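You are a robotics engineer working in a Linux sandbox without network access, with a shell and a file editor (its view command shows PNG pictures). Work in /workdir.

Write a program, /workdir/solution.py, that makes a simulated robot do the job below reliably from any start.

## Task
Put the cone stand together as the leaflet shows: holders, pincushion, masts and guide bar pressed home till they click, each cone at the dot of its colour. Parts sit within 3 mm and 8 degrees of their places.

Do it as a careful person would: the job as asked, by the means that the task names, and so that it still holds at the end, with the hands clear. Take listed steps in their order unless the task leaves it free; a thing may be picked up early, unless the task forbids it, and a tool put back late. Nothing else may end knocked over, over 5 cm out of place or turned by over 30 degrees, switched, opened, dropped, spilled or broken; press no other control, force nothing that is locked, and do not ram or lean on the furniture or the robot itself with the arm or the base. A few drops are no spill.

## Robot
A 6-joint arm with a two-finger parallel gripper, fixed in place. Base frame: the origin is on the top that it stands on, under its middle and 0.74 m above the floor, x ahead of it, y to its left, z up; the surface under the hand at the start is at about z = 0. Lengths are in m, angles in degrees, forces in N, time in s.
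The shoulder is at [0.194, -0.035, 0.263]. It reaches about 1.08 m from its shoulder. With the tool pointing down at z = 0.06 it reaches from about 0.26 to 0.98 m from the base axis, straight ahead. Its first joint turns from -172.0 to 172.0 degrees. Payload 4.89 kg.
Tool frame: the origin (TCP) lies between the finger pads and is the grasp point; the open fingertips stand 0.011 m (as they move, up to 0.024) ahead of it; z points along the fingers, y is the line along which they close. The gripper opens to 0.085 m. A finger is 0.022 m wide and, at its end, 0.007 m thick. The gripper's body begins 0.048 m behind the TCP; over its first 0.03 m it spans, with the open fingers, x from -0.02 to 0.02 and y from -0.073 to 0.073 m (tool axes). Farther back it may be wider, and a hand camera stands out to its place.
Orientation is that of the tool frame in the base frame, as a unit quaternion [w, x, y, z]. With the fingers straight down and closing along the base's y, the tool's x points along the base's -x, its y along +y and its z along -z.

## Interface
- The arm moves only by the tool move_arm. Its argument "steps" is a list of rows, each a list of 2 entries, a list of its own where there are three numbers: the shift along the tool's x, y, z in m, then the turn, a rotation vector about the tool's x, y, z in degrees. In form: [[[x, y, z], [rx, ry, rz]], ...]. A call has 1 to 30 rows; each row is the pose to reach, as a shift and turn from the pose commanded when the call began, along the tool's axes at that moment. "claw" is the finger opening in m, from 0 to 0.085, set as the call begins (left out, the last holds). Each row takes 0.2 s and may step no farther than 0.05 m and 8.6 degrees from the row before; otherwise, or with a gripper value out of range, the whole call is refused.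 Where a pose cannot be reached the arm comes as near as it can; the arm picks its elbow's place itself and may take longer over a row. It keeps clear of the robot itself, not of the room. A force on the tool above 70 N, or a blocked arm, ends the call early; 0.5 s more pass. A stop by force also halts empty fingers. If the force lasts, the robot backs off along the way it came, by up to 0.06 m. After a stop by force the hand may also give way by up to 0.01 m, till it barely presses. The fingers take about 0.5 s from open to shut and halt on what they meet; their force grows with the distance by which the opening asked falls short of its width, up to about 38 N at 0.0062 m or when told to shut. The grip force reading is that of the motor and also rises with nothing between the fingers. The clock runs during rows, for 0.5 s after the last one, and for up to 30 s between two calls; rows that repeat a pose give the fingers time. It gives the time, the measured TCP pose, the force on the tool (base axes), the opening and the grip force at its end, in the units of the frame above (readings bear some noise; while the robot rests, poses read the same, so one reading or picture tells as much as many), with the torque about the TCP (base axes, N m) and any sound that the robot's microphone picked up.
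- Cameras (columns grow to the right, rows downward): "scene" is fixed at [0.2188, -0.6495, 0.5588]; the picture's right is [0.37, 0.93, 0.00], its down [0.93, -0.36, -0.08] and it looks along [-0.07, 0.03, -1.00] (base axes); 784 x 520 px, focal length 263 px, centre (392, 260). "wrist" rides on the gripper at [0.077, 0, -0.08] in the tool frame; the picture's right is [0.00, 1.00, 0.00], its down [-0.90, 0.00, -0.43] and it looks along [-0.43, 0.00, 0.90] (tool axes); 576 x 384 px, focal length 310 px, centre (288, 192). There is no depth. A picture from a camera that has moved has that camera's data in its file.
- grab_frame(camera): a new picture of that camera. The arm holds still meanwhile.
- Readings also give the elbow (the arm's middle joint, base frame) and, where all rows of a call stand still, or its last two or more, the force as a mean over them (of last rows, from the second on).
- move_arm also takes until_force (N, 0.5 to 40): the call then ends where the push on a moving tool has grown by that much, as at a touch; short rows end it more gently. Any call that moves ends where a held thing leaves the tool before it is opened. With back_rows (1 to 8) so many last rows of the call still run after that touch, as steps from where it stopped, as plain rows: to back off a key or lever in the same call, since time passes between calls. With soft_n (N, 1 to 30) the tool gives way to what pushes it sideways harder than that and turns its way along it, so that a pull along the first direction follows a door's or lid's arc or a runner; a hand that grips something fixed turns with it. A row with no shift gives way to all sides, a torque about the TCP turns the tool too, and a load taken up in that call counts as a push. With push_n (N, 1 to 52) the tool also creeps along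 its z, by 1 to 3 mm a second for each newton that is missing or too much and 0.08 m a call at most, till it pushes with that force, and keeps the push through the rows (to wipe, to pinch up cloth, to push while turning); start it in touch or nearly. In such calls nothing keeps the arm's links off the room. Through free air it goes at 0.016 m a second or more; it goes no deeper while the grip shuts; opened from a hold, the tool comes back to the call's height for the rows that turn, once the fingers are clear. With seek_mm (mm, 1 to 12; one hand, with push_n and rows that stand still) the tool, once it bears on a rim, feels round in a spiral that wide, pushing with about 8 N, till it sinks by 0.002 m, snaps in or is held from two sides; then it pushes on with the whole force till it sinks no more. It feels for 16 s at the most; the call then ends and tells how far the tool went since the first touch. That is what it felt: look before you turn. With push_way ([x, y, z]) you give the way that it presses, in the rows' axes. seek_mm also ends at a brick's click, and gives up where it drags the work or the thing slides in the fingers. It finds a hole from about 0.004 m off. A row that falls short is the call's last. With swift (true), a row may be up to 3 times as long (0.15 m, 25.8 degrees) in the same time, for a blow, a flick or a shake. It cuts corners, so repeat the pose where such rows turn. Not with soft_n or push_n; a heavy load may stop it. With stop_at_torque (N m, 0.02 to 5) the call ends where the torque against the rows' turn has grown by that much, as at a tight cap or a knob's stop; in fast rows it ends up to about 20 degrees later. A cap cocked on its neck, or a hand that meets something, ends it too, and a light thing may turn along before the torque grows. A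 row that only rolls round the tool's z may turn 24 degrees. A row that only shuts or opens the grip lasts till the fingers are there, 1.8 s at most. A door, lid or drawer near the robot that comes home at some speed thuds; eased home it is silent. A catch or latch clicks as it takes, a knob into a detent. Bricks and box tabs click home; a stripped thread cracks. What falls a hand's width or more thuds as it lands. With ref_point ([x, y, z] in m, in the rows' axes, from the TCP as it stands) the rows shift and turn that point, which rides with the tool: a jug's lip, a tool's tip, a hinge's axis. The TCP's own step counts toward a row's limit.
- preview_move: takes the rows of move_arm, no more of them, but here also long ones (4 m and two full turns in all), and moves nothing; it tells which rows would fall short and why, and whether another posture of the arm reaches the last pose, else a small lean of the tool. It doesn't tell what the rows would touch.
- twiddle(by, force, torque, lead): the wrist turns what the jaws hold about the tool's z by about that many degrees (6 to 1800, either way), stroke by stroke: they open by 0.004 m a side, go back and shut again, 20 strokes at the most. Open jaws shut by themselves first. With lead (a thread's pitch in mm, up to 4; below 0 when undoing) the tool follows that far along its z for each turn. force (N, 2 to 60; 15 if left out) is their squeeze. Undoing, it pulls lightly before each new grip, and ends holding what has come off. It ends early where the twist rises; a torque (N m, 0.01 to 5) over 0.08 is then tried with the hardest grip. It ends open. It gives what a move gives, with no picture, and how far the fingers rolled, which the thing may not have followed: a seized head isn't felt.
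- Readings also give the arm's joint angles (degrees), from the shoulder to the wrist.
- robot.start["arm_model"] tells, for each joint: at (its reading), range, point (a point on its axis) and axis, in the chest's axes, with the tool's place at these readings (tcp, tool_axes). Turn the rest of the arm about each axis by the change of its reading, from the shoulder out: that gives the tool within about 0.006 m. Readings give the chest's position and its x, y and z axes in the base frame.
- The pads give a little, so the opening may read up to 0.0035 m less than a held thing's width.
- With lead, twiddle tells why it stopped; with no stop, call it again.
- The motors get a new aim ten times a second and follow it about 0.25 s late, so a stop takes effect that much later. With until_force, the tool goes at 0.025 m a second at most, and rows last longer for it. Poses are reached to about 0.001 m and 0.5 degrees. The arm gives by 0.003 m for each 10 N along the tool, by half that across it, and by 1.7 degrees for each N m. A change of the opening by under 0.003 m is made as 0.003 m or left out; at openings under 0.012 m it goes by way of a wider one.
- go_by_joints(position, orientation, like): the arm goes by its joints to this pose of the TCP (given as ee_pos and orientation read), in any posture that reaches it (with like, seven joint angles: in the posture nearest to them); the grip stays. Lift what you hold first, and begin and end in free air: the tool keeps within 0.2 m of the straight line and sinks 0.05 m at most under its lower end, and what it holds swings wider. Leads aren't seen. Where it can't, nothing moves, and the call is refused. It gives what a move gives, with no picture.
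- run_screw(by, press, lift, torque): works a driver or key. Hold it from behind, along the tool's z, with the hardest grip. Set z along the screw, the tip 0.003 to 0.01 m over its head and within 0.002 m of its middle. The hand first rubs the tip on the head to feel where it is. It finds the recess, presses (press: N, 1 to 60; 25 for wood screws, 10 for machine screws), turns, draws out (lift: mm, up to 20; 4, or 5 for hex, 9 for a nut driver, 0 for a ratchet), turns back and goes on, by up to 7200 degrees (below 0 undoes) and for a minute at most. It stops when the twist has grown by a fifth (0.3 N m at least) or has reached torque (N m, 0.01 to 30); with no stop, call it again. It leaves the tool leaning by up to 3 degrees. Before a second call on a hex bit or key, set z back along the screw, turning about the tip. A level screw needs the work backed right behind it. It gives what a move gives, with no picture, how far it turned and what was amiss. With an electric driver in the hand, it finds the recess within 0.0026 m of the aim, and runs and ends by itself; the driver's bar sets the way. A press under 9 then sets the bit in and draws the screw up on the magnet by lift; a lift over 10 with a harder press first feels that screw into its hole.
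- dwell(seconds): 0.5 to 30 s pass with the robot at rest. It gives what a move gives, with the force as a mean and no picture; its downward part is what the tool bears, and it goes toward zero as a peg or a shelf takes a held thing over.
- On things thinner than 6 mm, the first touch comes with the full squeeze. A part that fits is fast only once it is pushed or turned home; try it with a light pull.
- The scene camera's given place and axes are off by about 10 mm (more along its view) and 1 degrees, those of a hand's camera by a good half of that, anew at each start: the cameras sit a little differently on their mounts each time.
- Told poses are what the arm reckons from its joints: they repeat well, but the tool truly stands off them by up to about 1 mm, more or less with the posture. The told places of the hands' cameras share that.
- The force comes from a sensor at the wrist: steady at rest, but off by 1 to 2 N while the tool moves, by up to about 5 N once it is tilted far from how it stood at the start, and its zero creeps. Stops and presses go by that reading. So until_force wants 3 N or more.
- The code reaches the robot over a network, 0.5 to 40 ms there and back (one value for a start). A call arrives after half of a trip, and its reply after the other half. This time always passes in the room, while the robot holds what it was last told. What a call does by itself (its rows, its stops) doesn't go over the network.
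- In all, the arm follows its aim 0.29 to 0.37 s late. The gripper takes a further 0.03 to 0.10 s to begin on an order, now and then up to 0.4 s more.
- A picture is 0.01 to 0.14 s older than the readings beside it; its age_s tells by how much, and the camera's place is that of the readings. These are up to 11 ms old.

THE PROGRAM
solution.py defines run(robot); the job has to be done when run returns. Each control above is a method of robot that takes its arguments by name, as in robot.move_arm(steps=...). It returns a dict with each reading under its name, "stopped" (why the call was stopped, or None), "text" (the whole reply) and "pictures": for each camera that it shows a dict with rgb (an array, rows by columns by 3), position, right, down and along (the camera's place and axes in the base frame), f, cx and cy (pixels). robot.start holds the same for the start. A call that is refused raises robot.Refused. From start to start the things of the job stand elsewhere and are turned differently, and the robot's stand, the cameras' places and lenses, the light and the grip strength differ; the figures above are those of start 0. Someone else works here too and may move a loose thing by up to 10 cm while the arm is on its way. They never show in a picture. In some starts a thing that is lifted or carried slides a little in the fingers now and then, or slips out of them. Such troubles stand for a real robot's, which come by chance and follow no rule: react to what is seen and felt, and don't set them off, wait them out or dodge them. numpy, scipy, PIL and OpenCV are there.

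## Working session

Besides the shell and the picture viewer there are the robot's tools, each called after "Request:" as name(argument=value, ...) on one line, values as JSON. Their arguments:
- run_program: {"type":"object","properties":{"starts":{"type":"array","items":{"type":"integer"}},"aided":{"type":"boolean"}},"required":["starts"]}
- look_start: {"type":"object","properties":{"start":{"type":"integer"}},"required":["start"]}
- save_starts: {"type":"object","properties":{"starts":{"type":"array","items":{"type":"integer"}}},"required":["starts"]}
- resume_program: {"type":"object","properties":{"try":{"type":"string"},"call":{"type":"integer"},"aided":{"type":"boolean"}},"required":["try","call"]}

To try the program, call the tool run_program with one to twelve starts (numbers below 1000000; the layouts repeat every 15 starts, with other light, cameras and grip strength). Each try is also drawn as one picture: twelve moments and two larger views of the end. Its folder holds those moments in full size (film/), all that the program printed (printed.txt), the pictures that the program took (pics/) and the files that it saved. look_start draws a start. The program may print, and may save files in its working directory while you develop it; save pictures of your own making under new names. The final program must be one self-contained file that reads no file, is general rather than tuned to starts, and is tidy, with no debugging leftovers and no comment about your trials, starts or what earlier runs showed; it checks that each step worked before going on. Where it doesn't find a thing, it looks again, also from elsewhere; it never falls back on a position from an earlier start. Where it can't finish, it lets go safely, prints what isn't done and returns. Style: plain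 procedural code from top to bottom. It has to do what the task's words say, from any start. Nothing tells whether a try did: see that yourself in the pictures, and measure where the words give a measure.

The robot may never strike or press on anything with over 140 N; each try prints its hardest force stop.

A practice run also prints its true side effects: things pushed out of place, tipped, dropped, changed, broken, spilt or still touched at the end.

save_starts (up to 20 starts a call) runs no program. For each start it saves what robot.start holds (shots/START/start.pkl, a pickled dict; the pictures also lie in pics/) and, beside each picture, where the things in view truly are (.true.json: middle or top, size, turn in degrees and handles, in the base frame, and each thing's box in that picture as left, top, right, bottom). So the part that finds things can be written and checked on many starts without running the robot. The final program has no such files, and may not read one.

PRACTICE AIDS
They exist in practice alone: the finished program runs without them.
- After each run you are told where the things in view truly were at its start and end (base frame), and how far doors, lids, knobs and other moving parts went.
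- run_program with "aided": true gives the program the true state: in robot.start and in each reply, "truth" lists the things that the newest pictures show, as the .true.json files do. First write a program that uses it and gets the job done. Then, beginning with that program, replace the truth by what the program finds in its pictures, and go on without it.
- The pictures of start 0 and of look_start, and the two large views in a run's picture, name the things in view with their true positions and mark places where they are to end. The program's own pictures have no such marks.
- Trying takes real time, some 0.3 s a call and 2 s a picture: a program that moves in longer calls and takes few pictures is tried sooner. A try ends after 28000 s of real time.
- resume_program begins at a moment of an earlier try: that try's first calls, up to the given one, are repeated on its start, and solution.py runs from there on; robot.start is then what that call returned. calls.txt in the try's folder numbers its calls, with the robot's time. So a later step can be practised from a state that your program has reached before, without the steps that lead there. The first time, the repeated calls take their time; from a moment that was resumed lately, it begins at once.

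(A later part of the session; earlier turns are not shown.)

```bash
cd /workdir/dev; cat m4_vision.py m5_look.py
```

```text
# ---------------------------------------------------------------- pictures
# A pixel's hue is its warmth, its red against green and its lightness, on a log scale and counted from the table mat's.
# A colour is one or more boxes of such hues.

HUE = np.array([[0.55, 0.28, -0.83], [0.83, -1.38, 0.55], [1 / 3, 1 / 3, 1 / 3]], np.float32)
COLOURS = {'mat': [((-0.08, 0.04), (-0.04, 0.04), (-0.8, 0.35))],
           'wood': [((0.28, 0.5), (0.14, 0.25), (-0.8, 0.7))],
           'brown': [((0.3, 0.75), (0.29, 0.5), (-1.2, 0.3)), ((0.25, 0.7), (0.2, 0.5), (-1.3, -0.4))],
           'grey': [((-0.15, 0.06), (0.17, 0.28), (-1.0, 0.33))],
           'white': [((0, 0.13), (0.15, 0.26), (0.2, 1.2))],
           'pale': [((0.03, 0.22), (0.16, 0.27), (-0.35, 1.2))],
           'black': [((-0.25, 0.05), (0.17, 0.3), (-2, 0.3)), ((-0.25, 0.22), (0.17, 0.3), (-2, -0.7))],
           'red': [((0.36, 0.75), (0.85, 1.4), (-1.6, -0.2))],
           'yellow': [((0.8, 1.5), (-0.5, -0.1), (-1.2, 0.5))],
           'green': [((-0.2, 0.15), (-0.8, -0.42), (-1.5, -0.1))],
           'blue': [((-0.95, -0.45), (0.15, 0.42), (-1.5, 0))],
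           'pink': [((0.1, 0.31), (0.75, 1.1), (-0.9, 0.45))],
           'dark green': [((-0.2, 0.3), (-0.3, -0.11), (-1.2, 0.5)), ((-0.05, 0.33), (-0.3, 0.06), (-1.2, -0.45))]}


def hue_of(rgb):
    hue = np.log(rgb + 4) @ HUE.T - S['mat']
    hue[..., 0] += 0.2 * np.minimum(hue[..., 2] + 0.1, 0)       # shade is warmer than light
    return hue


def likeness(hue, colour):
    """How well hues fit a colour, from 0 to 1."""
    best = 0
    for box in COLOURS[colour]:
        off = sum((np.maximum(np.maximum(low - hue[..., k], hue[..., k] - high), 0) / soft) ** 2
                  for k, ((low, high), soft) in enumerate(zip(box, (0.06, 0.05, 0.15))))
        best = np.maximum(best, np.exp(-off))
    return best


def mat_hue(views):
    """The hue of the green mat, which fills much of these views, as their camera renders it."""
    hues = np.vstack([(np.log(cv2.GaussianBlur(view['rgb'], (0, 0), 1.5)[::5, ::5] + 4) @ HUE.T).reshape(-1, 3) for view in views])
    inside = (hues[:, 1] < -0.1) & (hues[:, 2] > 3.7)
    for _ in range(4):
        if not inside.any():
            raise Trouble('the table is not in sight')
        inside = (np.abs(hues - np.median(hues[inside], 0)) < [0.08, 0.06, 0.6]).all(1)
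    return np.median(hues[inside], 0)


def colour_map(view, colour):
    """The likeness of a view's pixels to a colour; NaN where the fingers hide the view."""
    if colour not in view['maps']:
        like = likeness(hue_of(cv2.GaussianBlur(view['rgb'], (0, 0), 0.8)), colour)
        view['maps'][colour] = np.where(view['clear'], like, np.nan).astype(np.float16)
    return view['maps'][colour]


def camera_pose(picture):
    """The camera's pose as told: x to the picture's right, y down, z along its view."""
    axes = np.array([picture['right'], picture['down'], picture['along']], float).T
    return pose(picture['position'], Rotation.from_matrix(axes).as_matrix())


def camera(view):
    return view['tool'] @ S['mount']


def pixels(view, seen):
    """Where points, given in the camera's axes, fall in the picture."""
    return seen[..., :2] / np.maximum(seen[..., 2:], 1e-3) * view['f'] + view['centre']


def project(view, points):
    return pixels(view, apply(inverse(camera(view)), points))


def pick_pixels(image, uv, outside):
    u, v = np.moveaxis(np.rint(uv).astype(int), -1, 0)
    height, width = image.shape
    return np.where((u > 1) & (v > 1) & (u < width - 2) & (v < height - 2), image[v.clip(0, height - 1), u.clip(0, width - 1)], outside)


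def clear_of_fingers(view, opening):
    """The pixels of a picture of the hand's camera that the fingers leave free."""
    clear = np.ones(view['rgb'].shape[:2], np.uint8)
    tip, y = fingertip(opening), opening / 2

    def rim(half_width, inner, outer, z):
        return list(itertools.product((-half_width, half_width), (inner, outer), [z]))

    pad = rim(0.011, y - 0.0005, y + 0.008, tip) + rim(0.011, y - 0.0005, y + 0.008, tip - 0.038)
    finger = rim(0.008, y + 0.005, y + 0.015, tip - 0.014) + rim(0.014, y + 0.003, y + 0.024, tip - 0.036)
    links = rim(0.018, y + 0.003, y + 0.02, tip - 0.04) + rim(0.018, 0.008, 0.072, -0.062)
    for side, points in itertools.product((1, -1), (pad, finger, links)):
        uv = pixels(view, apply(inverse(S['mount']), np.array(points) * [1, side, 1]))
        cv2.fillConvexPoly(clear, cv2.convexHull(np.rint(uv).astype(np.int32)), 0)
    return cv2.erode(clear, np.ones((5, 5) if S['calibrated'] else (25, 25), np.uint8)) > 0


def as_view(picture, opening=None):
    """A picture with the tool's pose that it was taken from; no opening is given where it shows no fingers."""
    view = dict(rgb=np.asarray(picture['rgb'], np.float32), f=picture['f'], centre=np.array([picture['cx'], picture['cy']]) - 0.5,
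                tool=camera_pose(picture) @ inverse(S['told mount']), maps={})
    view['clear'] = np.ones(view['rgb'].shape[:2], bool) if opening is None else clear_of_fingers(view, opening)
    return view


def behind(eye, points, shape, T, but=None):
    """Which points a shape hides from the eye; its solid number `but` does not count."""
    hidden = np.zeros(len(points), bool)
    _, centre, radius = bounds(shape)
    eye, points = apply(inverse(T), eye), apply(inverse(T), points)
    rays = points - eye
    if not len(points) or np.linalg.norm(np.cross(unit(rays), centre - eye), axis=1).min() > radius:
        return hidden
    for k, (_, planes, _) in enumerate(hulls(shape)):
        if planes is not None and k != but:
            rate = rays @ planes[:, :3].T + 1e-12
            share = -(planes[:, :3] @ eye + planes[:, 3]) / rate
            enter, leave = np.where(rate < 0, share, 0).max(1), np.where(rate > 0, share, 9).min(1)
            hidden |= (enter < leave) & ((1 - enter) * np.linalg.norm(rays, axis=1) > 0.001)
    return hidden


def in_sight(view, points, thing=None):
    """Which points lie in the picture, hidden neither by the fingers nor by another thing."""
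    seen = pick_pixels(view['clear'], project(view, points), False)
    for other in others(thing):
        if 'board' not in other['shape'] and not (other['shape'] == 'base' and points[:, 2].min() < 0.05):
            seen[seen] = ~behind(camera(view)[:3, 3], points[seen], other['shape'], other['T'])
    return seen


def outline(view, thing, T, wanted, most=120):
    """For each wanted solid of a thing at pose T: its colour, and points and outward normals along its edge in the view."""
    to_camera = inverse(camera(view)) @ T
    eye = inverse(to_camera)[:3, 3]
    for number, (points, _, colour) in enumerate(hulls(thing['shape'])):
        seen = apply(to_camera, points)
        if colour is None or ('marks' if colour in MARKS else 'solids') not in wanted or seen[:, 2].min() < 0.02:
            continue
        uv = pixels(view, seen)
        ring = cv2.convexHull(uv.astype(np.float32), returnPoints=False)[:, 0]
        ring = np.r_[ring, ring[0]]
        along = np.r_[0, np.cumsum(np.linalg.norm(np.diff(uv[ring], axis=0), axis=1))]
        count = int(np.clip(along[-1] / (2 if colour in MARKS else 4), 4, most))
        at = (np.arange(count) + 0.5) * along[-1] / count
        k = np.clip(np.searchsorted(along, at) - 1, 0, len(ring) - 2)
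        share = ((at - along[k]) / (along[k + 1] - along[k] + 1e-9))[:, None]
        edge = points[ring[k]] * (1 - share) + points[ring[k + 1]] * share
        normals = unit(uv[ring[k + 1]] - uv[ring[k]])[:, ::-1] * [1, -1]
        free = ~behind(eye, edge, thing['shape'], np.eye(4), number)
        if free.any():
            yield thing.get('colour') if colour == 'thread' else colour, edge[free], normals[free]


def edges(view, thing, reach, wanted):
    """Look across a thing's outline, this many pixels each way, for its edge in the picture.

    Gives the outline's points and normals, the pixels of the edge, how sure each is, and how far off it lies."""
    found = [np.zeros((0, 9))]
    for colour, points, normals in outline(view, thing, thing['T'], wanted):
        seen = in_sight(view, apply(thing['T'], points), thing)
        points, normals = points[seen], normals[seen]
        if not len(points):
            continue
        uv = project(view, apply(thing['T'], points))
        steps = np.arange(-2 * reach - 4, 2 * reach + 5) / 2
        across = uv[:, None] + normals[:, None] * steps[:, None]
        along = (normals[:, ::-1] * [1, -1])[:, None]
        rgb = sum(cv2.remap(view['rgb'], (across + along * s).astype(np.float32), None, cv2.INTER_LINEAR, borderMode=cv2.BORDER_REPLICATE)
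                  for s in (-1, 0, 1)) / 3
        slope = np.linalg.norm(rgb[:, 6:-2] - rgb[:, 2:-6], axis=2)
        inner, outer = rgb[:, :-8], rgb[:, 8:]
        if colour in MARKS:
            change = np.log((outer.min(2) + 10) / (inner.min(2) + 10)) * (2 if colour == 'dark' else -2)
        else:
            change = likeness(hue_of(inner), colour) - 0.7 * likeness(hue_of(outer), colour)
        sure = change.clip(0.05, 1) * np.minimum(slope / (0.12 * (inner + outer).mean(2) + 8), 1) * pick_pixels(view['clear'], across[:, 4:-4], 0)
        peak = (slope[:, 1:-1] >= slope[:, :-2]) & (slope[:, 1:-1] > slope[:, 2:])
        k = (peak * (sure * slope ** 0.3 * np.exp(-0.7 * (steps[4:-4] / reach) ** 2))[:, 1:-1]).argmax(1) + 1
        rows = np.arange(len(k))
        before, top, after = slope[rows, k - 1], slope[rows, k], slope[rows, k + 1]
        off = steps[4:-4][k] + 0.25 * ((after - before) / np.maximum(2 * top - before - after, 1e-3)).clip(-1, 1)
        found.append(np.c_[points, normals, uv + normals * off[:, None], sure[rows, k] * peak[rows, k - 1], off])
    found = np.vstack(found)
    return found[:, :3], found[:, 3:5], found[:, 5:7], found[:, 7], found[:, 8]


def support(thing, views, wanted=('solids', 'marks')):
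    """The share of a thing's outline that the views bear out; what is hidden counts a little against it."""
    sure, off = np.concatenate([edges(view, thing, 3, wanted)[3:] for view in views], 1)
    whole = sum(len(points) for view in views for _, points, _ in outline(view, thing, thing['T'], wanted))
    return (sure * np.exp(-(off / 1.5) ** 2)).sum() / (0.7 * len(sure) + 0.3 * whole + 10)


def fit(thing, views, reaches, slack, axes=np.eye(3), wanted=('solids', 'marks')):
    """Move a thing till its outline lies on the edges in the views.

    slack tells how far it may be off: shifts in mm, then turns in degrees, along the axes. Six more numbers free the camera's mount too."""
    slack = np.array(slack) * np.resize(np.repeat([0.001, np.pi / 180], 3), len(slack))
    frame, mount = pose(middle(thing), axes), S['mount']
    local = inverse(frame) @ thing['T']
    x = np.zeros(len(slack))

    def poses(x):
        return nudged(frame, x[:6]) @ local, nudged(mount, x[6:]) if len(x) > 6 else mount

    def misfit(x):
        T, lens = poses(x)
        return np.concatenate([((pixels(view, apply(inverse(view['tool'] @ lens) @ T, points)) - uv) * normals).sum(1)
                               for view, (points, normals, uv, _, _) in zip(views, found)])

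    for reach in reaches:
        found = [edges(view, thing, reach, wanted) for view in views]
        sure = np.concatenate([f[3] for f in found])
        slopes = np.stack([misfit(x + 1e-5 * e) - misfit(x) for e in np.eye(len(x))], 1) / 1e-5
        for _ in range(4):
            miss = misfit(x)
            weighted = slopes * (0.2 * sure / (1 + (miss * 3.5 / reach) ** 2) ** 2)[:, None]
            x = x - np.linalg.solve(weighted.T @ slopes + np.diag(slack ** -2.), weighted.T @ miss + x / slack ** 2)
        thing['T'], S['mount'] = poses(x)


def grain_of(shape):
    """The step of a search for this shape."""
    return 0.012 if shape not in PARTS else 0.005 if shape == 'cone' else 0.003


def grid(low, high, step):
    return np.stack(np.meshgrid(np.arange(low[0], high[0] + 1e-6, step), np.arange(low[1], high[1] + 1e-6, step), [0.]), -1)[:, :, 0]


def covered(view, things, spread):
    """The pixels of a view that these things cover, and a rim around them."""
    mask = np.zeros(view['clear'].shape, np.uint8)
    for thing in things:
        for points, planes, _ in hulls(thing['shape']):
            seen = apply(inverse(camera(view)) @ thing['T'], points)
            if planes is not None and seen[:, 2].min() > 0.02:
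                cv2.fillConvexPoly(mask, cv2.convexHull(np.rint(pixels(view, seen)).astype(np.int32)), 1)
    return cv2.dilate(mask, np.ones((spread, spread), np.uint8)) > 0


def likely_spots(thing, views, count, near=None, radius=1.3):
    """Places where the views agree on a patch of the thing's colour and about its size."""
    shape = thing['shape']
    colours = [thing.get('colour') or SHAPES[shape][0][3]] + ['brown'] * (shape == 'pincushion')
    step = 1.5 * grain_of(shape)
    width = np.sort(np.ptp(hulls(shape)[0][0], axis=0))[1]
    margin = 0.05 + width / 2
    low, high = (S['table box'] if near is None else near[:2] + [[-radius], [radius]]) + [[-margin], [margin]]
    spots = grid(low, high, step)
    heights = {round(apply(resting(shape, turn('x', a) @ turn('y', b)), bounds(shape)[1])[2], 2) for a, b in RESTS[shape]}
    known = [other for other in others(thing) if 'board' not in other['shape'] and (other['shape'] != 'base' or near is None)]
    maps = [np.where(covered(view, known, 3), np.nan, np.max([colour_map(view, c) for c in colours], 0)) for view in views]
    peaks = []
    for height in heights:
        points = spots + UP * (height + 0.006 * (shape in PARTS))
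        like = np.array([pick_pixels(image, project(view, points), np.nan) for view, image in zip(views, maps)], np.float32)
        votes = np.nansum(like, 0) / (np.isfinite(like).sum(0) + 0.4).astype(np.float32)
        votes = cv2.GaussianBlur(votes, (0, 0), 0.25 * width / step) - 0.8 * cv2.GaussianBlur(votes, (0, 0), (1.2 * width + 0.01) / step)
        top = (votes == cv2.dilate(votes, np.ones((5, 5)))) & (votes > 0.04) & (inside_table(points) > -margin)
        peaks += list(zip(votes[top], points[top]))
    chosen = []
    for _, point in sorted(peaks, key=lambda peak: -peak[0]):
        taken = any(distance_to(other, point) < 0.002 for other in others(thing) if (other['shape'] in PARTS) == (shape in PARTS))
        too_far = near is not None and np.linalg.norm(point[:2] - near[:2]) > radius
        if not taken and not too_far and all(np.linalg.norm(point[:2] - p[:2]) > 3 * grain_of(shape) for p in chosen):
            chosen.append(point)
        if len(chosen) == count:
            break
    return chosen


def guesses(thing, views, spot):
    """Try the thing's rests in all headings around a spot; the best of each rest as (score, pose)."""
    shape = thing['shape']
    grain, radius = grain_of(shape), bounds(shape)[2]
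    span = grain * (3 if shape in PARTS else 12 if shape == 'leaflet' else 5)
    around = grid([-span, -span], [span, span], grain).reshape(-1, 3)
    shifts = np.vstack([around + UP * lift for lift in ((0, 0.008, 0.02) if shape in PARTS else [0])])
    best = []
    for about_x, about_y in RESTS[shape]:
        upright = about_x % 180 == 0 and about_y % 180 == 0
        sweep = 1 if upright and is_round(shape) else 180 if upright else 360
        tried = []
        for yaw in np.arange(0, sweep, np.degrees(1.8 * grain / radius)):
            T = shifted(resting(shape, turn('z', yaw) @ turn('x', about_x) @ turn('y', about_y)), spot * [1, 1, 0])
            total, count = np.zeros(len(shifts)), np.zeros(len(shifts))
            for view in views:
                to_camera = inverse(camera(view))
                for colour, points, normals in outline(view, thing, T, ['solids'], 28):
                    seen = apply(to_camera @ T, points) + (shifts @ to_camera[:3, :3].T)[:, None]
                    uv, probe = pixels(view, seen), normals * grain * view['f'] / seen[..., 2:]
                    like = colour_map(view, colour)
                    step = pick_pixels(like, uv - probe, np.nan).astype(np.float32) - pick_pixels(like, uv + probe, np.nan)
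                    weight = 0.4 if colour == 'pale' and shape == 'cone' else 1
                    total, count = total + weight * np.nansum(step, 1), count + weight * np.isfinite(step).sum(1)
            score = total / (count + (12 if shape in PARTS else 80))
            tried.append((score.max(), yaw, shifted(T, shifts[score.argmax()])))
        tried.sort(key=lambda t: -t[0])
        best += tried[:1] + [t for t in tried if abs((t[1] - tried[0][1] + 180) % 360 - 180) > 60][:1]
    return [(score, T) for score, _, T in best]


def tilt_of(T):
    return angle(T[:3, 2], UP)


def settle(thing, views, reaches=(8, 5, 3, 2)):
    """Fit a thing that rests on the table; one that is nearly upright is taken to be upright."""
    if thing['shape'] in PARTS:
        fit(thing, views, reaches, [10, 10, 4, 8, 8, 15])
        if tilt_of(thing['T']) > 5:
            return
        frame = pose(middle(thing))
        thing['T'] = frame @ pose([0, 0, 0], swing(thing['T'][:3, 2], UP)) @ inverse(frame) @ thing['T']
        fit(thing, views, reaches[-2:], [5, 5, 3, 0.01, 0.01, 10])
    else:
        fit(thing, views, reaches, [20, 20, 0.1, 0.01, 0.01, 8], wanted=['solids'])


def locate(thing, views, near=None, radius=1.3, count=4):
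    """Search the views for a thing, anywhere on the table or near a place. Sets its best pose and gives that pose's support."""
    tried, last = [], thing['T']
    for spot in likely_spots(thing, views, count, near, radius):
        good = [view for view in views if thing['shape'] not in PARTS or in_sight(view, spot[None], thing)[0]]
        good = sorted(good, key=lambda view: np.linalg.norm(camera(view)[:3, 3] - spot))[:4 if thing['shape'] in PARTS else 9]
        if good:
            tried += [(score, T, good) for score, T in guesses(thing, good, spot)]
    tried.sort(key=lambda t: -t[0])
    tried = [t for t in tried[:6] if t[0] > 0.55 * tried[0][0]]
    if last is not None and thing['shape'] in PARTS:
        tried.append((0, last, views))
    best = (0.3 if thing['shape'] in PARTS else 0.1, None)
    for score, T, good in tried:
        thing['T'] = T
        settle(thing, good, (6, 4, 3, 2) if thing['shape'] in PARTS else (14, 10, 8))
        merit = support(thing, good) if thing['shape'] in PARTS else score
        if merit > best[0] and not any(distance_to(other, middle(thing)) < 0 for other in others(thing)):
            best = (merit, thing['T'])
    thing['T'] = best[1]
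    return 0 if best[1] is None else best[0]


# ---------------------------------------------------------------- looking around

def look():
    """A new view from the hand's camera, in which a held part counts as hiding what is behind it."""
    view = as_view(S['robot'].grab_frame(camera='wrist')['pictures']['wrist'], S['width'])
    if S['held']:
        view['clear'] &= ~covered(view, [dict(S['held'], T=view['tool'] @ S['held']['grip'])], 21)
    return view


def named(name):
    return next(thing for thing in S['things'] if thing['name'] == name)


def loose_parts():
    return [thing for thing in S['things'] if thing['shape'] in PARTS and 'seat' not in thing and thing is not S['held']]


def note_table(views):
    """Take the table to be what the mat spans in these views, and in earlier ones."""
    spots = grid([-1.3, -1.3], [1.3, 1.3], 0.01)
    like = np.array([pick_pixels(colour_map(view, 'mat'), project(view, spots), np.nan) for view in views], np.float32)
    votes = np.nansum(like, 0) / (np.isfinite(like).sum(0) + 0.01)
    mat = cv2.morphologyEx((votes > 0.5).astype(np.uint8), cv2.MORPH_OPEN, np.ones((2, 2), np.uint8))
    count, labels, stats, _ = cv2.connectedComponentsWithStats(cv2.dilate(mat, np.ones((5, 5), np.uint8)))
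    if count < 2:
        raise Trouble('the table is not in sight')
    points = spots[(labels == 1 + stats[1:, cv2.CC_STAT_AREA].argmax()) & (mat > 0)][:, :2]
    S['table'], S['table box'] = ConvexHull(points).equations, np.array([points.min(0), points.max(0)])


def view_pose(target, azimuth, elevation, distance):
    """Tool poses from which the hand's camera looks at the target, along this azimuth and this far down."""
    R = turn('z', azimuth) @ turn('y', elevation + angle(S['mount'][:3, 2], UP) - 90) @ DOWN
    offset = S['mount'][:3, 3] + S['mount'][:3, 2] * distance[:, None]
    return pose(target - (R @ offset[..., None])[..., 0], R)


def would_see(T, points, thing=None):
    """Which points the hand's camera would show with the tool at T."""
    return in_sight(dict(S['first view'], tool=T), points, thing)


def survey(near=None, radius=1.3, most=10):
    """Take pictures from above till each place on the table, or near a point on it, is in two or three of them."""
    spots = grid(*(S['table box'] + [[-0.04], [0.04]]), 0.04).reshape(-1, 3) + 0.03 * UP
    spots = spots[(inside_table(spots) > -0.05) & (distance_to(named('robot stand'), spots) > 0.02)]
    if near is not None:
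        spots = spots[np.argsort(np.linalg.norm(spots - near, axis=1))[:int(np.pi * (radius / 0.04) ** 2)]]
    rng = S['rng']
    T = view_pose(spots[rng.integers(len(spots), size=700)], rng.uniform(0, 360, 700), rng.uniform(60, 85, 700), np.full(700, 0.45))
    T[:, 2, 3] = 0.36 if near is None else 0.28
    T = T[(clearance(T, S['width'], [S['held']], load_points()) > 0.03) & in_reach(T, 8)][:150]
    lens = (T @ S['mount'])[:, :3, 3]
    seen = np.array([would_see(t, spots) for t in T]).reshape(len(T), -1) * (np.linalg.norm(spots - lens[:, None], axis=2) < 0.62)
    chosen, count = [], np.zeros(len(spots))
    while len(chosen) < min(most, len(T)) and (len(chosen) < 3 or (count < 2)[seen.any(0)].mean() > 0.02):
        fresh = np.min([np.linalg.norm(lens - lens[k], axis=1) for k in chosen] + [np.full(len(T), 0.15)], 0)
        chosen.append(np.argmax(seen @ 0.3 ** count * fresh))
        count += seen[chosen[-1]]
    views = []
    while chosen:
        k = min(chosen, key=lambda k: effort(T[k]))
        chosen.remove(k)
        if visit(T[k]):
            views.append(look())
    if not views:
        raise Trouble('there is no place to look from')
    return views


def close_views(target, points, thing, count, distance):
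    """Take pictures of a thing's points from near by, each from another side."""
    azimuth, elevation, far = np.array(list(itertools.product(np.arange(0, 360, 20) + S['rng'].uniform(0, 20), (82, 66, 52), (1, 1.25, 1.6)))).T
    T = view_pose(target, azimuth, elevation, far * distance)
    good = (clearance(T, S['width'], [S['held']], load_points()) > 0.02) & in_reach(T, 6)
    T, far = T[good], far[good]
    merit = np.array([would_see(t, points, thing).mean() for t in T]) - 0.3 * far
    rays = unit((T @ S['mount'])[:, :3, 3] - target)
    views, apart, turned = [], np.full(len(T), 45.), np.full(len(T), 90.)
    while len(views) < count and (merit > -1).any():
        k = np.argmax(merit + apart / 60 + (count > 2) * turned / 200 - 0.15 * effort(T))
        merit[k] = -9
        if visit(T[k]):
            views.append(look())
            apart = np.minimum(apart, np.degrees(np.arccos((rays @ rays[k]).clip(-1, 1))))
            turned = np.minimum(turned, np.degrees(np.arccos((T[:, :3, 0] @ T[k, :3, 0]).clip(-1, 1))))
    if not views:
        raise Trouble('there is no place to look from')
    return views


def base_marks():
    return np.array([(x, DOT_Y, PLATE_TOP) for x in PIN_X] + [SLOT_SEAT, ROUND_SEAT])


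def move_with_base():
    for thing in S['things']:
        if 'seat' in thing:
            thing['T'] = named('base')['T'] @ thing['seat']


def measure_base(views):
    """Find the base in these views, then measure it from near by. The first time this also gives the camera's true place."""
    base, last = named('base'), named('base')['T']
    for thing in S['things']:
        if 'seat' in thing:
            thing['T'] = None
    found = locate(base, views) > 0.2
    if not found:
        base['T'] = last
    elif last is not None and base['T'][:3, 0] @ last[:3, 0] < 0:
        base['T'] = base['T'] @ pose([0, 0, 0], turn('z', 180))
    if base['T'] is not None:
        move_with_base()
    if not found:
        raise Trouble('the base is not in sight')
    both_ways = np.vstack([base_marks(), base_marks() * [-1, -1, 1]]) + 0.002 * UP
    close = close_views(apply(base['T'], PLATE_TOP * UP), apply(base['T'], both_ways), base, 3 if S['calibrated'] else 6, 0.25)
    mount = [] if S['calibrated'] else [8, 8, 8, 1, 1, 1]
    fit(base, views + close, (25, 16, 10, 6, 4), [20, 20, 2, 0.01, 0.01, 8] + mount, wanted=['solids'])
    either = [dict(base, T=base['T'] @ pose([0, 0, 0], turn('z', flip))) for flip in (0, 180)]
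    base['T'] = None
    base['T'] = max(either, key=lambda guess: support(guess, close, ['marks']))['T']
    move_with_base()
    fit(base, close, (5, 3, 2, 2), [5, 5, 1, 0.01, 0.01, 2] + mount, wanted=['marks'])
    move_with_base()
    if support(base, close, ['marks']) < 0.35:
        raise Trouble('the marks on the base were not made out')
    return close


def base_stayed(views):
    """Whether the views show the base where it is thought to be; if so its place is brought up to date."""
    base = named('base')
    before = base['T']
    fit(base, views, (5, 3, 2), [1.5, 1.5, 0.1, 0.01, 0.01, 0.3], wanted=['marks'])
    sure, off = np.concatenate([edges(view, base, 3, ('solids', 'marks'))[3:] for view in views], 1)
    if (sure * np.exp(-(off / 2) ** 2)).sum() < 0.25 * len(sure):
        base['T'] = before
        return False
    move_with_base()
    return True


def dot_colours(views):
    """The colours of the base's dots, in the order of the pins."""
    base, hues = named('base'), []
    for dot in apply(base['T'], base_marks()[:4]):
        places = [(view, np.rint(project(view, dot)).astype(int)) for view in views if in_sight(view, dot[None], base)[0]]
        if not places:
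            raise Trouble('a dot on the base was not seen')
        hues.append(np.median([hue_of(view['rgb'][v - 1:v + 2, u - 1:u + 2].mean((0, 1))) for view, (u, v) in places], 0))

    def agreement(hue, colour):
        white = np.mean(COLOURS['white'][0], 1)
        return unit((hue - white)[:2]) @ unit((np.mean(COLOURS[colour][0], 1) - white)[:2])

    return max(itertools.permutations(CONE_COLOURS), key=lambda order: sum(map(agreement, hues, order)))


def learn_table(scene):
    """Find the table, the leaflet, the base, the parts and their boards."""
    S['mat'], S['mount'], S['calibrated'] = mat_hue([scene]), S['told mount'], False
    note_table([scene])
    views = survey()
    S['mat'] = mat_hue(views)
    note_table(views)
    leaflet = named('leaflet')
    if not locate(leaflet, views):
        views += survey()
        locate(leaflet, views)
    close = measure_base(views)
    S['dots'], S['calibrated'] = dot_colours(close), True
    for view in views + close + [S['first view']]:
        view.update(clear=clear_of_fingers(view, OPEN), maps={})
    note_table(views + close)
    if leaflet['T'] is not None:
        settle(leaflet, views, (14, 10, 6))
    for thing in loose_parts():
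        locate(thing, views + close)
    boards = [thing for thing in S['things'] if thing['name'] == 'board' and locate(thing, views)]
    masts = [middle(thing) for thing in others() if thing['shape'] in ('lower mast', 'upper mast', 'guide bar')]
    if boards and masts:
        board = min(boards, key=lambda board: np.linalg.norm(middle(board) - np.median(masts, 0)))
        board['shape'] = 'mast board'
        settle(board, views, (10, 6, 4))


def refresh(views, place):
    """Bring the loose parts around a place up to date with new views."""
    for thing in loose_parts():
        last = thing['T']
        if last is None:
            locate(thing, views, place, 0.15, 2)
            continue
        centre = middle(thing)
        good = [view for view in views if in_sight(view, centre[None], thing)[0]]
        if len(good) > 1 and np.linalg.norm(centre - place) < 0.18 and not locate(thing, good, centre, 0.02, 1):
            if not locate(thing, views, centre, 0.13, 2):
                thing['T'] = last


def views_of(part):
    set_fingers(OPEN)
    return close_views(middle(part), apply(part['T'], skin(part['shape'], 0.02)), part, 2, 0.25 if part['shape'] == 'guide bar' else 0.2)


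def study(part):
    """Measure a loose part and its neighbours from near by; search for it where it has gone."""
    for radius in (0, 0.16, 0.3, 1.3, 1.3):
        if radius:
            views = survey(part.get('seen') if radius < 1 else None, radius, 4 if radius < 1 else 10)
            part['T'] = None
            if not base_stayed(views):
                measure_base(survey(middle(named('base')), 0.25, 5))
            for thing in loose_parts():
                if thing['T'] is None:
                    locate(thing, views, part.get('seen') if radius < 1 else None, radius + 0.05, 6)
        if part['T'] is None:
            continue
        part['seen'] = middle(part)
        views = views_of(part)
        refresh(views, part['seen'])
        if locate(part, views, middle(part), 0.02, 2) > 0.4 and np.linalg.norm(middle(part) - part['seen']) < 0.03:
            return
        if part['T'] is not None and np.linalg.norm(middle(part) - part['seen']) >= 0.03:
            raise Trouble(f"the {part['name']} has been moved")
    part['failures'] += 2
    raise Trouble(f"the {part['name']} cannot be found")
```

```bash
cd /workdir/dev; cat m6_plan.py m7_handle.py m8_job.py
```

```text
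# ---------------------------------------------------------------- choosing grips and places

# Where a part may be gripped, the best first: a point of it, how the fingers are turned from closing along its y, and its width there.
GRIPS = {'holder': [((0, 0, 0.022), ('z', 0), 0.033)],
         'cone': [((0, 0, 0.058), ('z', 0), 0.047), ((0, 0, 0.042), ('z', 0), 0.05), ((0, 0, 0.074), ('z', 0), 0.044)],
         'pincushion': [((0, 0, 0.012), ('z', 0), 0.038)],
         'lower mast': [((0, 0, 0.065), ('z', 0), 0.018), ((0, 0, 0.065), ('z', 90), 0.024)],
         'upper mast': [((0, 0, 0.05), ('z', 0), 0.015), ((0, 0, 0.05), ('z', 90), 0.021)],
         'guide bar': [((0, 0, 0.015), ('z', 0), 0.0175)]
         + [((x, 0, 0.015), ('x', roll), 0.0145) for roll in (0, 30, -30) for x in (0.069, 0.088)]
         + [((x, 0, 0.015), ('x', 90), 0.0055) for x in (0.069, -0.069)]}
# How far above its seat a part first meets its pin or hole, and how far the hand may lean while it puts the part in.
ENTRY = {'holder': PIN_TOP - PLATE_TOP, 'cone': PIN_TOP - PLATE_TOP, 'pincushion': 0.01, 'lower mast': 0.013, 'upper mast': 0.013, 'guide bar': 0.013}
LEAN = {'holder': 21, 'cone': 21, 'pincushion': 61, 'lower mast': 91, 'upper mast': 91, 'guide bar': 91}
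APPROACH, LIFT, HOVER = 0.07, 0.017, 0.012
TIGHT, ROOMY = 0.004, 0.012     # the least gap around the hand, and the gap that is sought


def twins(shape, T):
    """The poses in which a part looks just as it does at T."""
    spins = heading(T[2, :2]) + np.arange(0, 360, 15) if is_round(shape) else np.array([0, 180])
    return T @ pose([0, 0, 0], turn('z', spins))


def seats(part):
    """The free seats of a part, in the base's frame."""
    if part['shape'] == 'holder':
        taken = [thing['seat'][0, 3] for thing in S['things'] if thing['shape'] == 'holder' and 'seat' in thing]
        places = [(x, PIN_Y, PLATE_TOP) for x in PIN_X if x not in taken]
    elif part['shape'] == 'cone':
        places = [(PIN_X[S['dots'].index(part['colour'])], PIN_Y, PLATE_TOP)]
    elif part['shape'] == 'pincushion':
        places = [ROUND_SEAT]
    else:
        places = [SLOT_SEAT + UP * {'lower mast': 0, 'upper mast': 0.085, 'guide bar': 0.155}[part['shape']]]
    return np.concatenate([twins(part['shape'], pose(place)) for place in places])


def spare_places(part, near):
    """Poses in which a part could be left for a while, and how little each is liked."""
    shape = part['shape']
    spots = grid(*S['table box'], 0.02).reshape(-1, 3)
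    free = np.min([inside_table(spots) - 0.02] + [distance_to(thing, spots + 0.01 * UP) for thing in others(part)], 0)
    reach = np.linalg.norm(spots, axis=1)
    merit = np.minimum(free, 0.13) - 0.3 * np.abs(reach - reach.clip(0.5, 0.72)) - 0.04 * np.linalg.norm(spots - near, axis=1)
    merit += S['rng'].uniform(0, 0.005, len(spots))
    poses = []
    for _ in range(2):
        spot = spots[merit.argmax()]
        merit -= np.linalg.norm(spots - spot, axis=1) < 0.08
        poses += [shifted(resting(shape, turn('z', yaw) @ turn('x', a) @ turn('y', b) @ turn('z', flip)), spot)
                  for a, b in STEADY[shape] for yaw in range(0, 360, 30) for flip in (0, 180)]
    poses = np.array(poses)
    tilts = np.array([tilt_of(T) for T in poses])
    dislike = tilts / 15
    if is_round(shape):     # one that is left lying has to be taken next by a hand that leans toward its top
        leaning = turn('z', heading(poses[:, :2, 2].T)) @ turn('y', 30) @ DOWN
        for flip in (0, 180):
            T = pose(placed_points(poses, bounds(shape)[1][None])[:, 0] + 0.02 * UP, leaning @ turn('z', flip))
            dislike += np.minimum(awkwardness(T, part, 0.04, 0.06, 0.02, 80), 4) * (tilts > 60)
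    return poses, dislike


@functools.cache
def grip_poses(shape, point, twist, width, opening):
    """Tool poses, in a part's frame, for one of its grips from all sides; and how little each is liked."""
    balls, itself = hand_balls(opening), dict(shape=shape, T=np.eye(4))
    poses, dislike = [], []
    for pitch, flip, (depth, risk) in itertools.product(range(0, 181, 10), (0, 180), ((0.01, 0), (0.0055, 0.45), (0.0025, 3))):
        G = backed(pose(point, turn(*twist) @ turn('y', pitch) @ DOWN @ turn('z', flip)), fingertip(width) - depth)
        if (distance_to(itself, apply(G, balls[:, :3])) - balls[:, 3]).min() > 0.002:
            poses.append(G)
            dislike.append(risk)
    return np.reshape(poses, (-1, 4, 4)), np.array(dislike)


def awkwardness(T, part, width, opening, rise, lean):
    """How awkward it is to take or leave a part with the tool at these poses; infinite where it cannot be done."""
    stack, T = T.shape[:-2], T.reshape(-1, 4, 4)
    tilt = np.degrees(np.arccos((-T[:, 2, 2]).clip(-1, 1)))
    gap = np.where((tilt < lean) & in_reach(T, 2), ROOMY, -1.)
    checks = [(T, opening), (T, width), (shifted(T, rise * UP), width)] + [(backed(T, APPROACH * share), opening) for share in (1, 0.3, 0.6)]
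    for poses, fingers in checks:
        good = gap > TIGHT
        gap[good] = np.minimum(gap[good], clearance(poses[good], fingers, [part]))
    cost = 3 * (ROOMY - gap) / ROOMY + (tilt / 50) ** 2 + tilt / 100 + 0.5 * ~in_reach(T, 12) + 0.2 * effort(T)
    return np.where(gap > TIGHT, cost, np.inf).reshape(stack)


def best_grip(part, grips, goals, dislike, rise, lean):
    """The best way to take a part so that it can be left at one of the goals: its pose, the tool's pose on it, the width and the opening."""
    shape, least, best = part['shape'], np.inf, None
    same = twins(shape, part['T'])
    for (rank, (point, twist, width)), play in itertools.product(enumerate(grips), (0.008, 0.0045)):
        handicap = 0.4 * np.sqrt(rank) + 20 * abs(point[0]) + (play < 0.008)
        if handicap > least:
            continue
        opening = width + 2 * play
        G, cost = grip_poses(shape, point, twist, width, opening)
        taking = awkwardness(same[:, None] @ G, part, width, opening, LIFT, 80) + 1.5 * np.abs((same[:, None] @ G)[..., 2, 1])
        taking += S['rng'].uniform(0, 0.01 + 0.4 * part['failures'], taking.shape)
        cost = cost + handicap + taking.min(0)
        for k in np.flatnonzero(np.isfinite(cost))[np.argsort(cost[np.isfinite(cost)])]:
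            if cost[k] + np.min(dislike) > least:
                break
            total = cost[k] + (awkwardness(goals @ G[k], part, width, width + 0.01, rise, lean) + dislike).min()
            if total < least:
                least, best = total, (same[taking[:, k].argmin()], G[k], width, opening)
    return best


def best_goal(part, goals, dislike, rise, lean):
    """Which of the goals suits the held part best."""
    cost = awkwardness(goals @ inverse(part['grip']), part, S['width'], S['width'] + 0.01, rise, lean) + dislike
    if not np.isfinite(cost.min()):
        raise Trouble(f"the {part['name']} cannot be left anywhere as it is held")
    return cost.argmin()


# ---------------------------------------------------------------- handling the parts

def set_fingers(opening):
    if abs(S['width'] - opening) > 0.002:
        stay(1, claw=opening)


def take(part, T, G, width, opening):
    """Pick a part up, which lies at T, with the tool at G on it."""
    part['T'] = T
    set_fingers(opening)
    travel(backed(T @ G, APPROACH))
    before, view = middle(part), look()
    fit(part, [view], (5, 3, 2), [2, 2, 0.5, 0.5, 0.5, 1])
    moved = support(part, [view]) < 0.25 or np.linalg.norm(middle(part) - before) > 0.0025
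    part['T'] = T
    if moved and np.linalg.norm(part.get('doubted', UP) - before) > 0.003:
        part['doubted'] = before
        raise Trouble(f"the {part['name']} is not where it was")
    if not feel(T @ G, 6, 0.003):
        glide(backed(T @ G, APPROACH))
        raise Trouble(f"the fingers met something on their way to the {part['name']}")
    stay(1, claw=0)
    if not 0.75 * width - 0.0025 < S['width'] < width + 0.005:
        let_go(opening)
        raise Trouble(f"the fingers missed the {part['name']}")
    part['grip'], part['T'], S['held'] = inverse(G), None, part
    on_base = distance_to(named('base'), T[:3, 3]) < 0.005
    glide(shifted(S['at'], UP * (ENTRY[part['shape']] + 0.01 if on_base else LIFT)))


def let_go(opening):
    """Open the fingers and draw them back."""
    if S['held']:
        S['held']['T'], S['held'] = S['at'] @ S['held']['grip'], None
    stay(1, claw=min(opening, OPEN))
    glide(backed(S['at'], APPROACH))


def check_grip(view):
    """Measure how the held part sits in the fingers; it may have slid."""
    part, tool = S['held'], view['tool']
    view = dict(view, clear=clear_of_fingers(view, S['width']), maps={})
    pinch = pose(UP * (fingertip(S['width']) - 0.005))
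    slides = [(0, 0, 0)] + list(itertools.product((0, -0.007, 0.007), (0, 0.007, 0.014), (0, -8, 8, -18, 18)))[1:]
    best = (0, part['grip'])
    for k, (x, z, pitch) in enumerate(slides):
        part['T'] = tool @ pinch @ pose([x, 0, z], turn('y', pitch)) @ inverse(pinch) @ part['grip']
        fit(part, [view], (9, 6, 3, 2), [3, 0.5, 3, 2, 5, 1], tool[:3, :3])
        best = max(best, (support(part, [view]) - 0.05 * (k > 0), inverse(tool) @ part['T']), key=lambda pair: pair[0])
        if best[0] > 0.55:
            break
    part['T'] = None
    if best[0] > 0.25:
        part['grip'] = best[1]


def height_over(T):
    return S['at'][2, 3] - T[2, 3]


def snapped(since):
    return S['sounds'][since:][-1:] == ['snap']


def push_home(home, most, since):
    """Push down ever harder, till a snap is heard or the tool has got past its home pose."""
    force = 10
    while not snapped(since) and force <= most and height_over(home) > -0.003:
        before = S['at']
        stay(3, push_n=force, push_way=(-S['at'][2, :3]).tolist())
        if height_over(before) > -0.002:
            force += 7


def press(part):
    """Press a part that stands in its seat home with the fingertips."""
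    shape, since = part['shape'], len(S['sounds'])
    opening = 0.012 if shape == 'holder' else 0       # a holder's pin comes up between the fingers
    top = apply(part['T'], UP * bounds(shape)[0][:, 2].max())
    rise = ENTRY[shape] + HOVER
    T = backed(pose(top, twins(shape, part['T'])[:, :3, :3] @ DOWN), fingertip(opening))
    home = T[awkwardness(shifted(T, HOVER * UP), part, opening, opening, rise, 10).argmin()]
    set_fingers(opening)
    travel(shifted(home, rise * UP))
    feel(shifted(home, -0.001 * UP), 4, rise - 0.005)
    push_home(home, 52, since)
    glide(shifted(S['at'], (rise + 0.03 - height_over(home)) * UP))


def line_up(part):
    """Carry the held part over a seat and set it right by the camera. Gives the seat and the tool's pose with the part home."""
    base, rise, free = named('base'), ENTRY[part['shape']] + HOVER, seats(part)
    for sure in (False, False, True):
        seat = free[best_goal(part, base['T'] @ free, 0, rise, LEAN[part['shape']] + 15)]
        travel(shifted(base['T'] @ seat @ inverse(part['grip']), (rise + 0.015) * UP))
        view, before = look(), base['T']
        check_grip(view)
        if base_stayed([view]) or sure:
            break
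        measure_base(survey(middle(base), 0.25, 5))
        if np.abs(base['T'] - before).max() < 0.003:
            break
    home = min(twins(part['shape'], base['T'] @ seat) @ inverse(part['grip']), key=lambda T: np.abs(T - S['at'])[:3, :3].sum())
    travel(shifted(home, (rise - 0.005) * UP))
    return seat, home


def put_in(part):
    """Put the held part in its seat, and push it home unless it is a cone."""
    shape, rim = part['shape'], ENTRY[part['shape']] - 0.003
    by_its_end = abs(inverse(part['grip'])[0, 3]) > 0.04 and shape == 'guide bar'
    for aside in ((0, 0), (0, 0), (0, 1), (0, -1), (1, 0), (-1, 0))[:6 if by_its_end else 3]:
        seat, home = line_up(part)
        since = len(S['sounds'])
        if by_its_end:      # it would turn in the fingers sooner than take a push, so the camera has to tell whether it went in
            home = shifted(home, named('base')['T'][:3, :2] @ aside / 1000)
            feel(home, 4, rim + 0.005, 0.002)
            check_grip(look())
            home = shifted(S['at'], UP * ((named('base')['T'] @ seat)[2, 3] - (S['at'] @ part['grip'])[2, 3]))
        else:
            feel(home, 4, 0.004 if shape == 'cone' else rim + 0.005)
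            if height_over(home) > rim and shape != 'cone':
                stay(3, push_n=8, seek_mm=5, push_way=(-S['at'][2, :3]).tolist())
        if snapped(since) or height_over(home) < (0.004 if shape == 'cone' else 0.007 if by_its_end else rim):
            break
        glide(shifted(S['at'], (ENTRY[shape] + HOVER - height_over(home)) * UP))
    else:
        raise Trouble(f"the {part['name']} does not go into its seat")
    if shape != 'cone' and not by_its_end:
        push_home(home, 52 if shape == 'holder' else 24 if angle(home[:3, 2], -UP) < 25 else 10, since)
    let_go(S['width'] + 0.012)
    make_fast(part, seat, since)


def make_fast(part, seat, since):
    """See to it that a part which stands in a seat is home: by its snap, or else by the camera."""
    part['seat'] = seat
    move_with_base()
    for _ in range(2):
        if part['shape'] != 'cone' and not snapped(since):
            press(part)
    if snapped(since) or in_place(part, [look()]) or in_place(part, views_of(part)):
        part['sure'] = snapped(since) or part['shape'] == 'cone'
    else:
        del part['seat']
        raise Trouble(f"the {part['name']} is not home")


def in_place(part, views):
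    """Whether the views show a part in its seat."""
    seat = part['T']
    fit(part, views, (6, 4, 2), [3, 3, 3, 2, 2, 2])
    good = support(part, views) > 0.25 and np.linalg.norm(part['T'][:3, 3] - seat[:3, 3]) < 0.003 and angle(part['T'][:3, 2], UP) < 5
    part['T'] = seat
    return good


def put_down(part, goals, dislike):
    """Leave the held part in one of these poses on the mat."""
    goal = goals[best_goal(part, goals, dislike, 0.03, 100)]
    travel(shifted(goal @ inverse(part['grip']), 0.04 * UP))
    check_grip(look())
    T = goal @ inverse(part['grip'])
    travel(shifted(T, 0.012 * UP))
    if not feel(shifted(T, -0.004 * UP), 4, 0.008, 0.002):
        glide(shifted(T, 0.04 * UP))
        raise Trouble(f"something is in the way where the {part['name']} was to be left")
    let_go(S['width'] + 0.016)


# ---------------------------------------------------------------- the job

def begin(robot):
    S.clear()
    S.update(robot=robot, held=None, sounds=[], calibrated=False, rng=np.random.default_rng(1))
    note(robot.start)
    S['mount'] = S['told mount'] = inverse(S['at']) @ camera_pose(robot.start['pictures']['wrist'])
    S['first view'] = as_view(robot.start['pictures']['wrist'], OPEN)
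    kinds = [dict(name=name, shape=name) for name in ('robot stand', 'leaflet', 'base')] + [dict(name='board', shape='cone board')] * 2
    kinds += [dict(name=f'{colour} cone', shape='cone', colour=colour) for colour in CONE_COLOURS]
    kinds += [dict(name=name, shape=name) for name in ['pincushion', 'lower mast', 'upper mast'] + ['holder'] * 4 + ['guide bar']]
    S['things'] = [dict(kind, T=None, failures=0) for kind in kinds]
    named('robot stand')['T'] = np.eye(4)


def move_aside(part):
    """Take a part to a free spot, and turn it as near to upright as the arm can. Tells whether there was a way to."""
    goals, dislike = spare_places(part, middle(part))
    grip = best_grip(part, GRIPS[part['shape']], goals, dislike, 0.03, 95 if part['shape'] == 'guide bar' else 72)
    if grip:
        take(part, *grip)
        put_down(part, goals, dislike)
    return bool(grip)


def advance(part):
    """Bring a loose part a step nearer to its seat: put it in, or set it up for a better grip, or make room around it."""
    shape = part['shape']
    study(part)
    goals = named('base')['T'] @ seats(part)
    off = np.abs(goals - part['T'])[:, :3, 3] / [0.003, 0.003, ENTRY[shape] / 2]
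    if off.max(1).min() < 1 and tilt_of(part['T']) < 8:
        return make_fast(part, seats(part)[off.max(1).argmin()], len(S['sounds']))
    grip = best_grip(part, GRIPS[shape], goals, 0, ENTRY[shape] + HOVER, LEAN[shape])
    if grip:
        take(part, *grip)
        put_in(part)
    elif not move_aside(part):
        near = [thing for thing in loose_parts() if thing is not part and thing['T'] is not None]
        for neighbour in sorted(near, key=lambda thing: distance_to(thing, middle(part)))[:2]:
            if distance_to(neighbour, middle(part)) < 0.12:
                study(neighbour)
                if move_aside(neighbour):
                    return
        raise Trouble(f"there is no way to grip the {part['name']}")


def free_hand():
    """After trouble: put down what is still held, or note where it fell."""
    part = S['held']
    for last_try in (False, False, True):
        if not S['held']:
            return
        part['seen'] = S['at'][:3, 3] * [1, 1, 0]
        try:
            stay(1)
            if last_try:
                feel(shifted(S['at'], -apply(S['at'], load_points())[:, 2].min() * UP), 4, 0.004)
                let_go(S['width'] + 0.016)
            else:
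                put_down(part, *spare_places(part, part['seen']))
        except Trouble:
            if last_try or S['width'] < EMPTY:
                S['held'] = None


def assemble():
    """Put the loose parts in, in the leaflet's order."""
    for shape in PARTS:
        for _ in range(30):
            waiting = [part for part in loose_parts() if part['shape'] == shape]
            if not waiting:
                break
            part = min(waiting, key=lambda part: (part['T'] is None, part['failures'], part['T'] is not None and tilt_of(part['T']) > 5))
            if part['failures'] > 7:
                return
            try:
                advance(part)
            except Trouble as trouble:
                print(f'Trying again: {trouble}.')
                part['failures'] += 1
                free_hand()
        else:
            return


def stand_clear():
    """Lift the hand well away from everything."""
    for height in (0.3, 0.2, 0.1, 0.05):
        if visit(shifted(S['at'], UP * height)):
            break


def run(robot):
    begin(robot)
    for _ in range(3):
        try:
            learn_table(as_view(robot.start['pictures']['scene']))
            assemble()
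            stand_clear()
            break
        except Trouble as trouble:
            print(f'Trying again: {trouble}.')
    left = [part['name'] for part in S['things'] if part['shape'] in PARTS and not part.get('sure')]
    print(f"Not done: {', '.join(left)}." if left else 'The cone stand is put together.')
```

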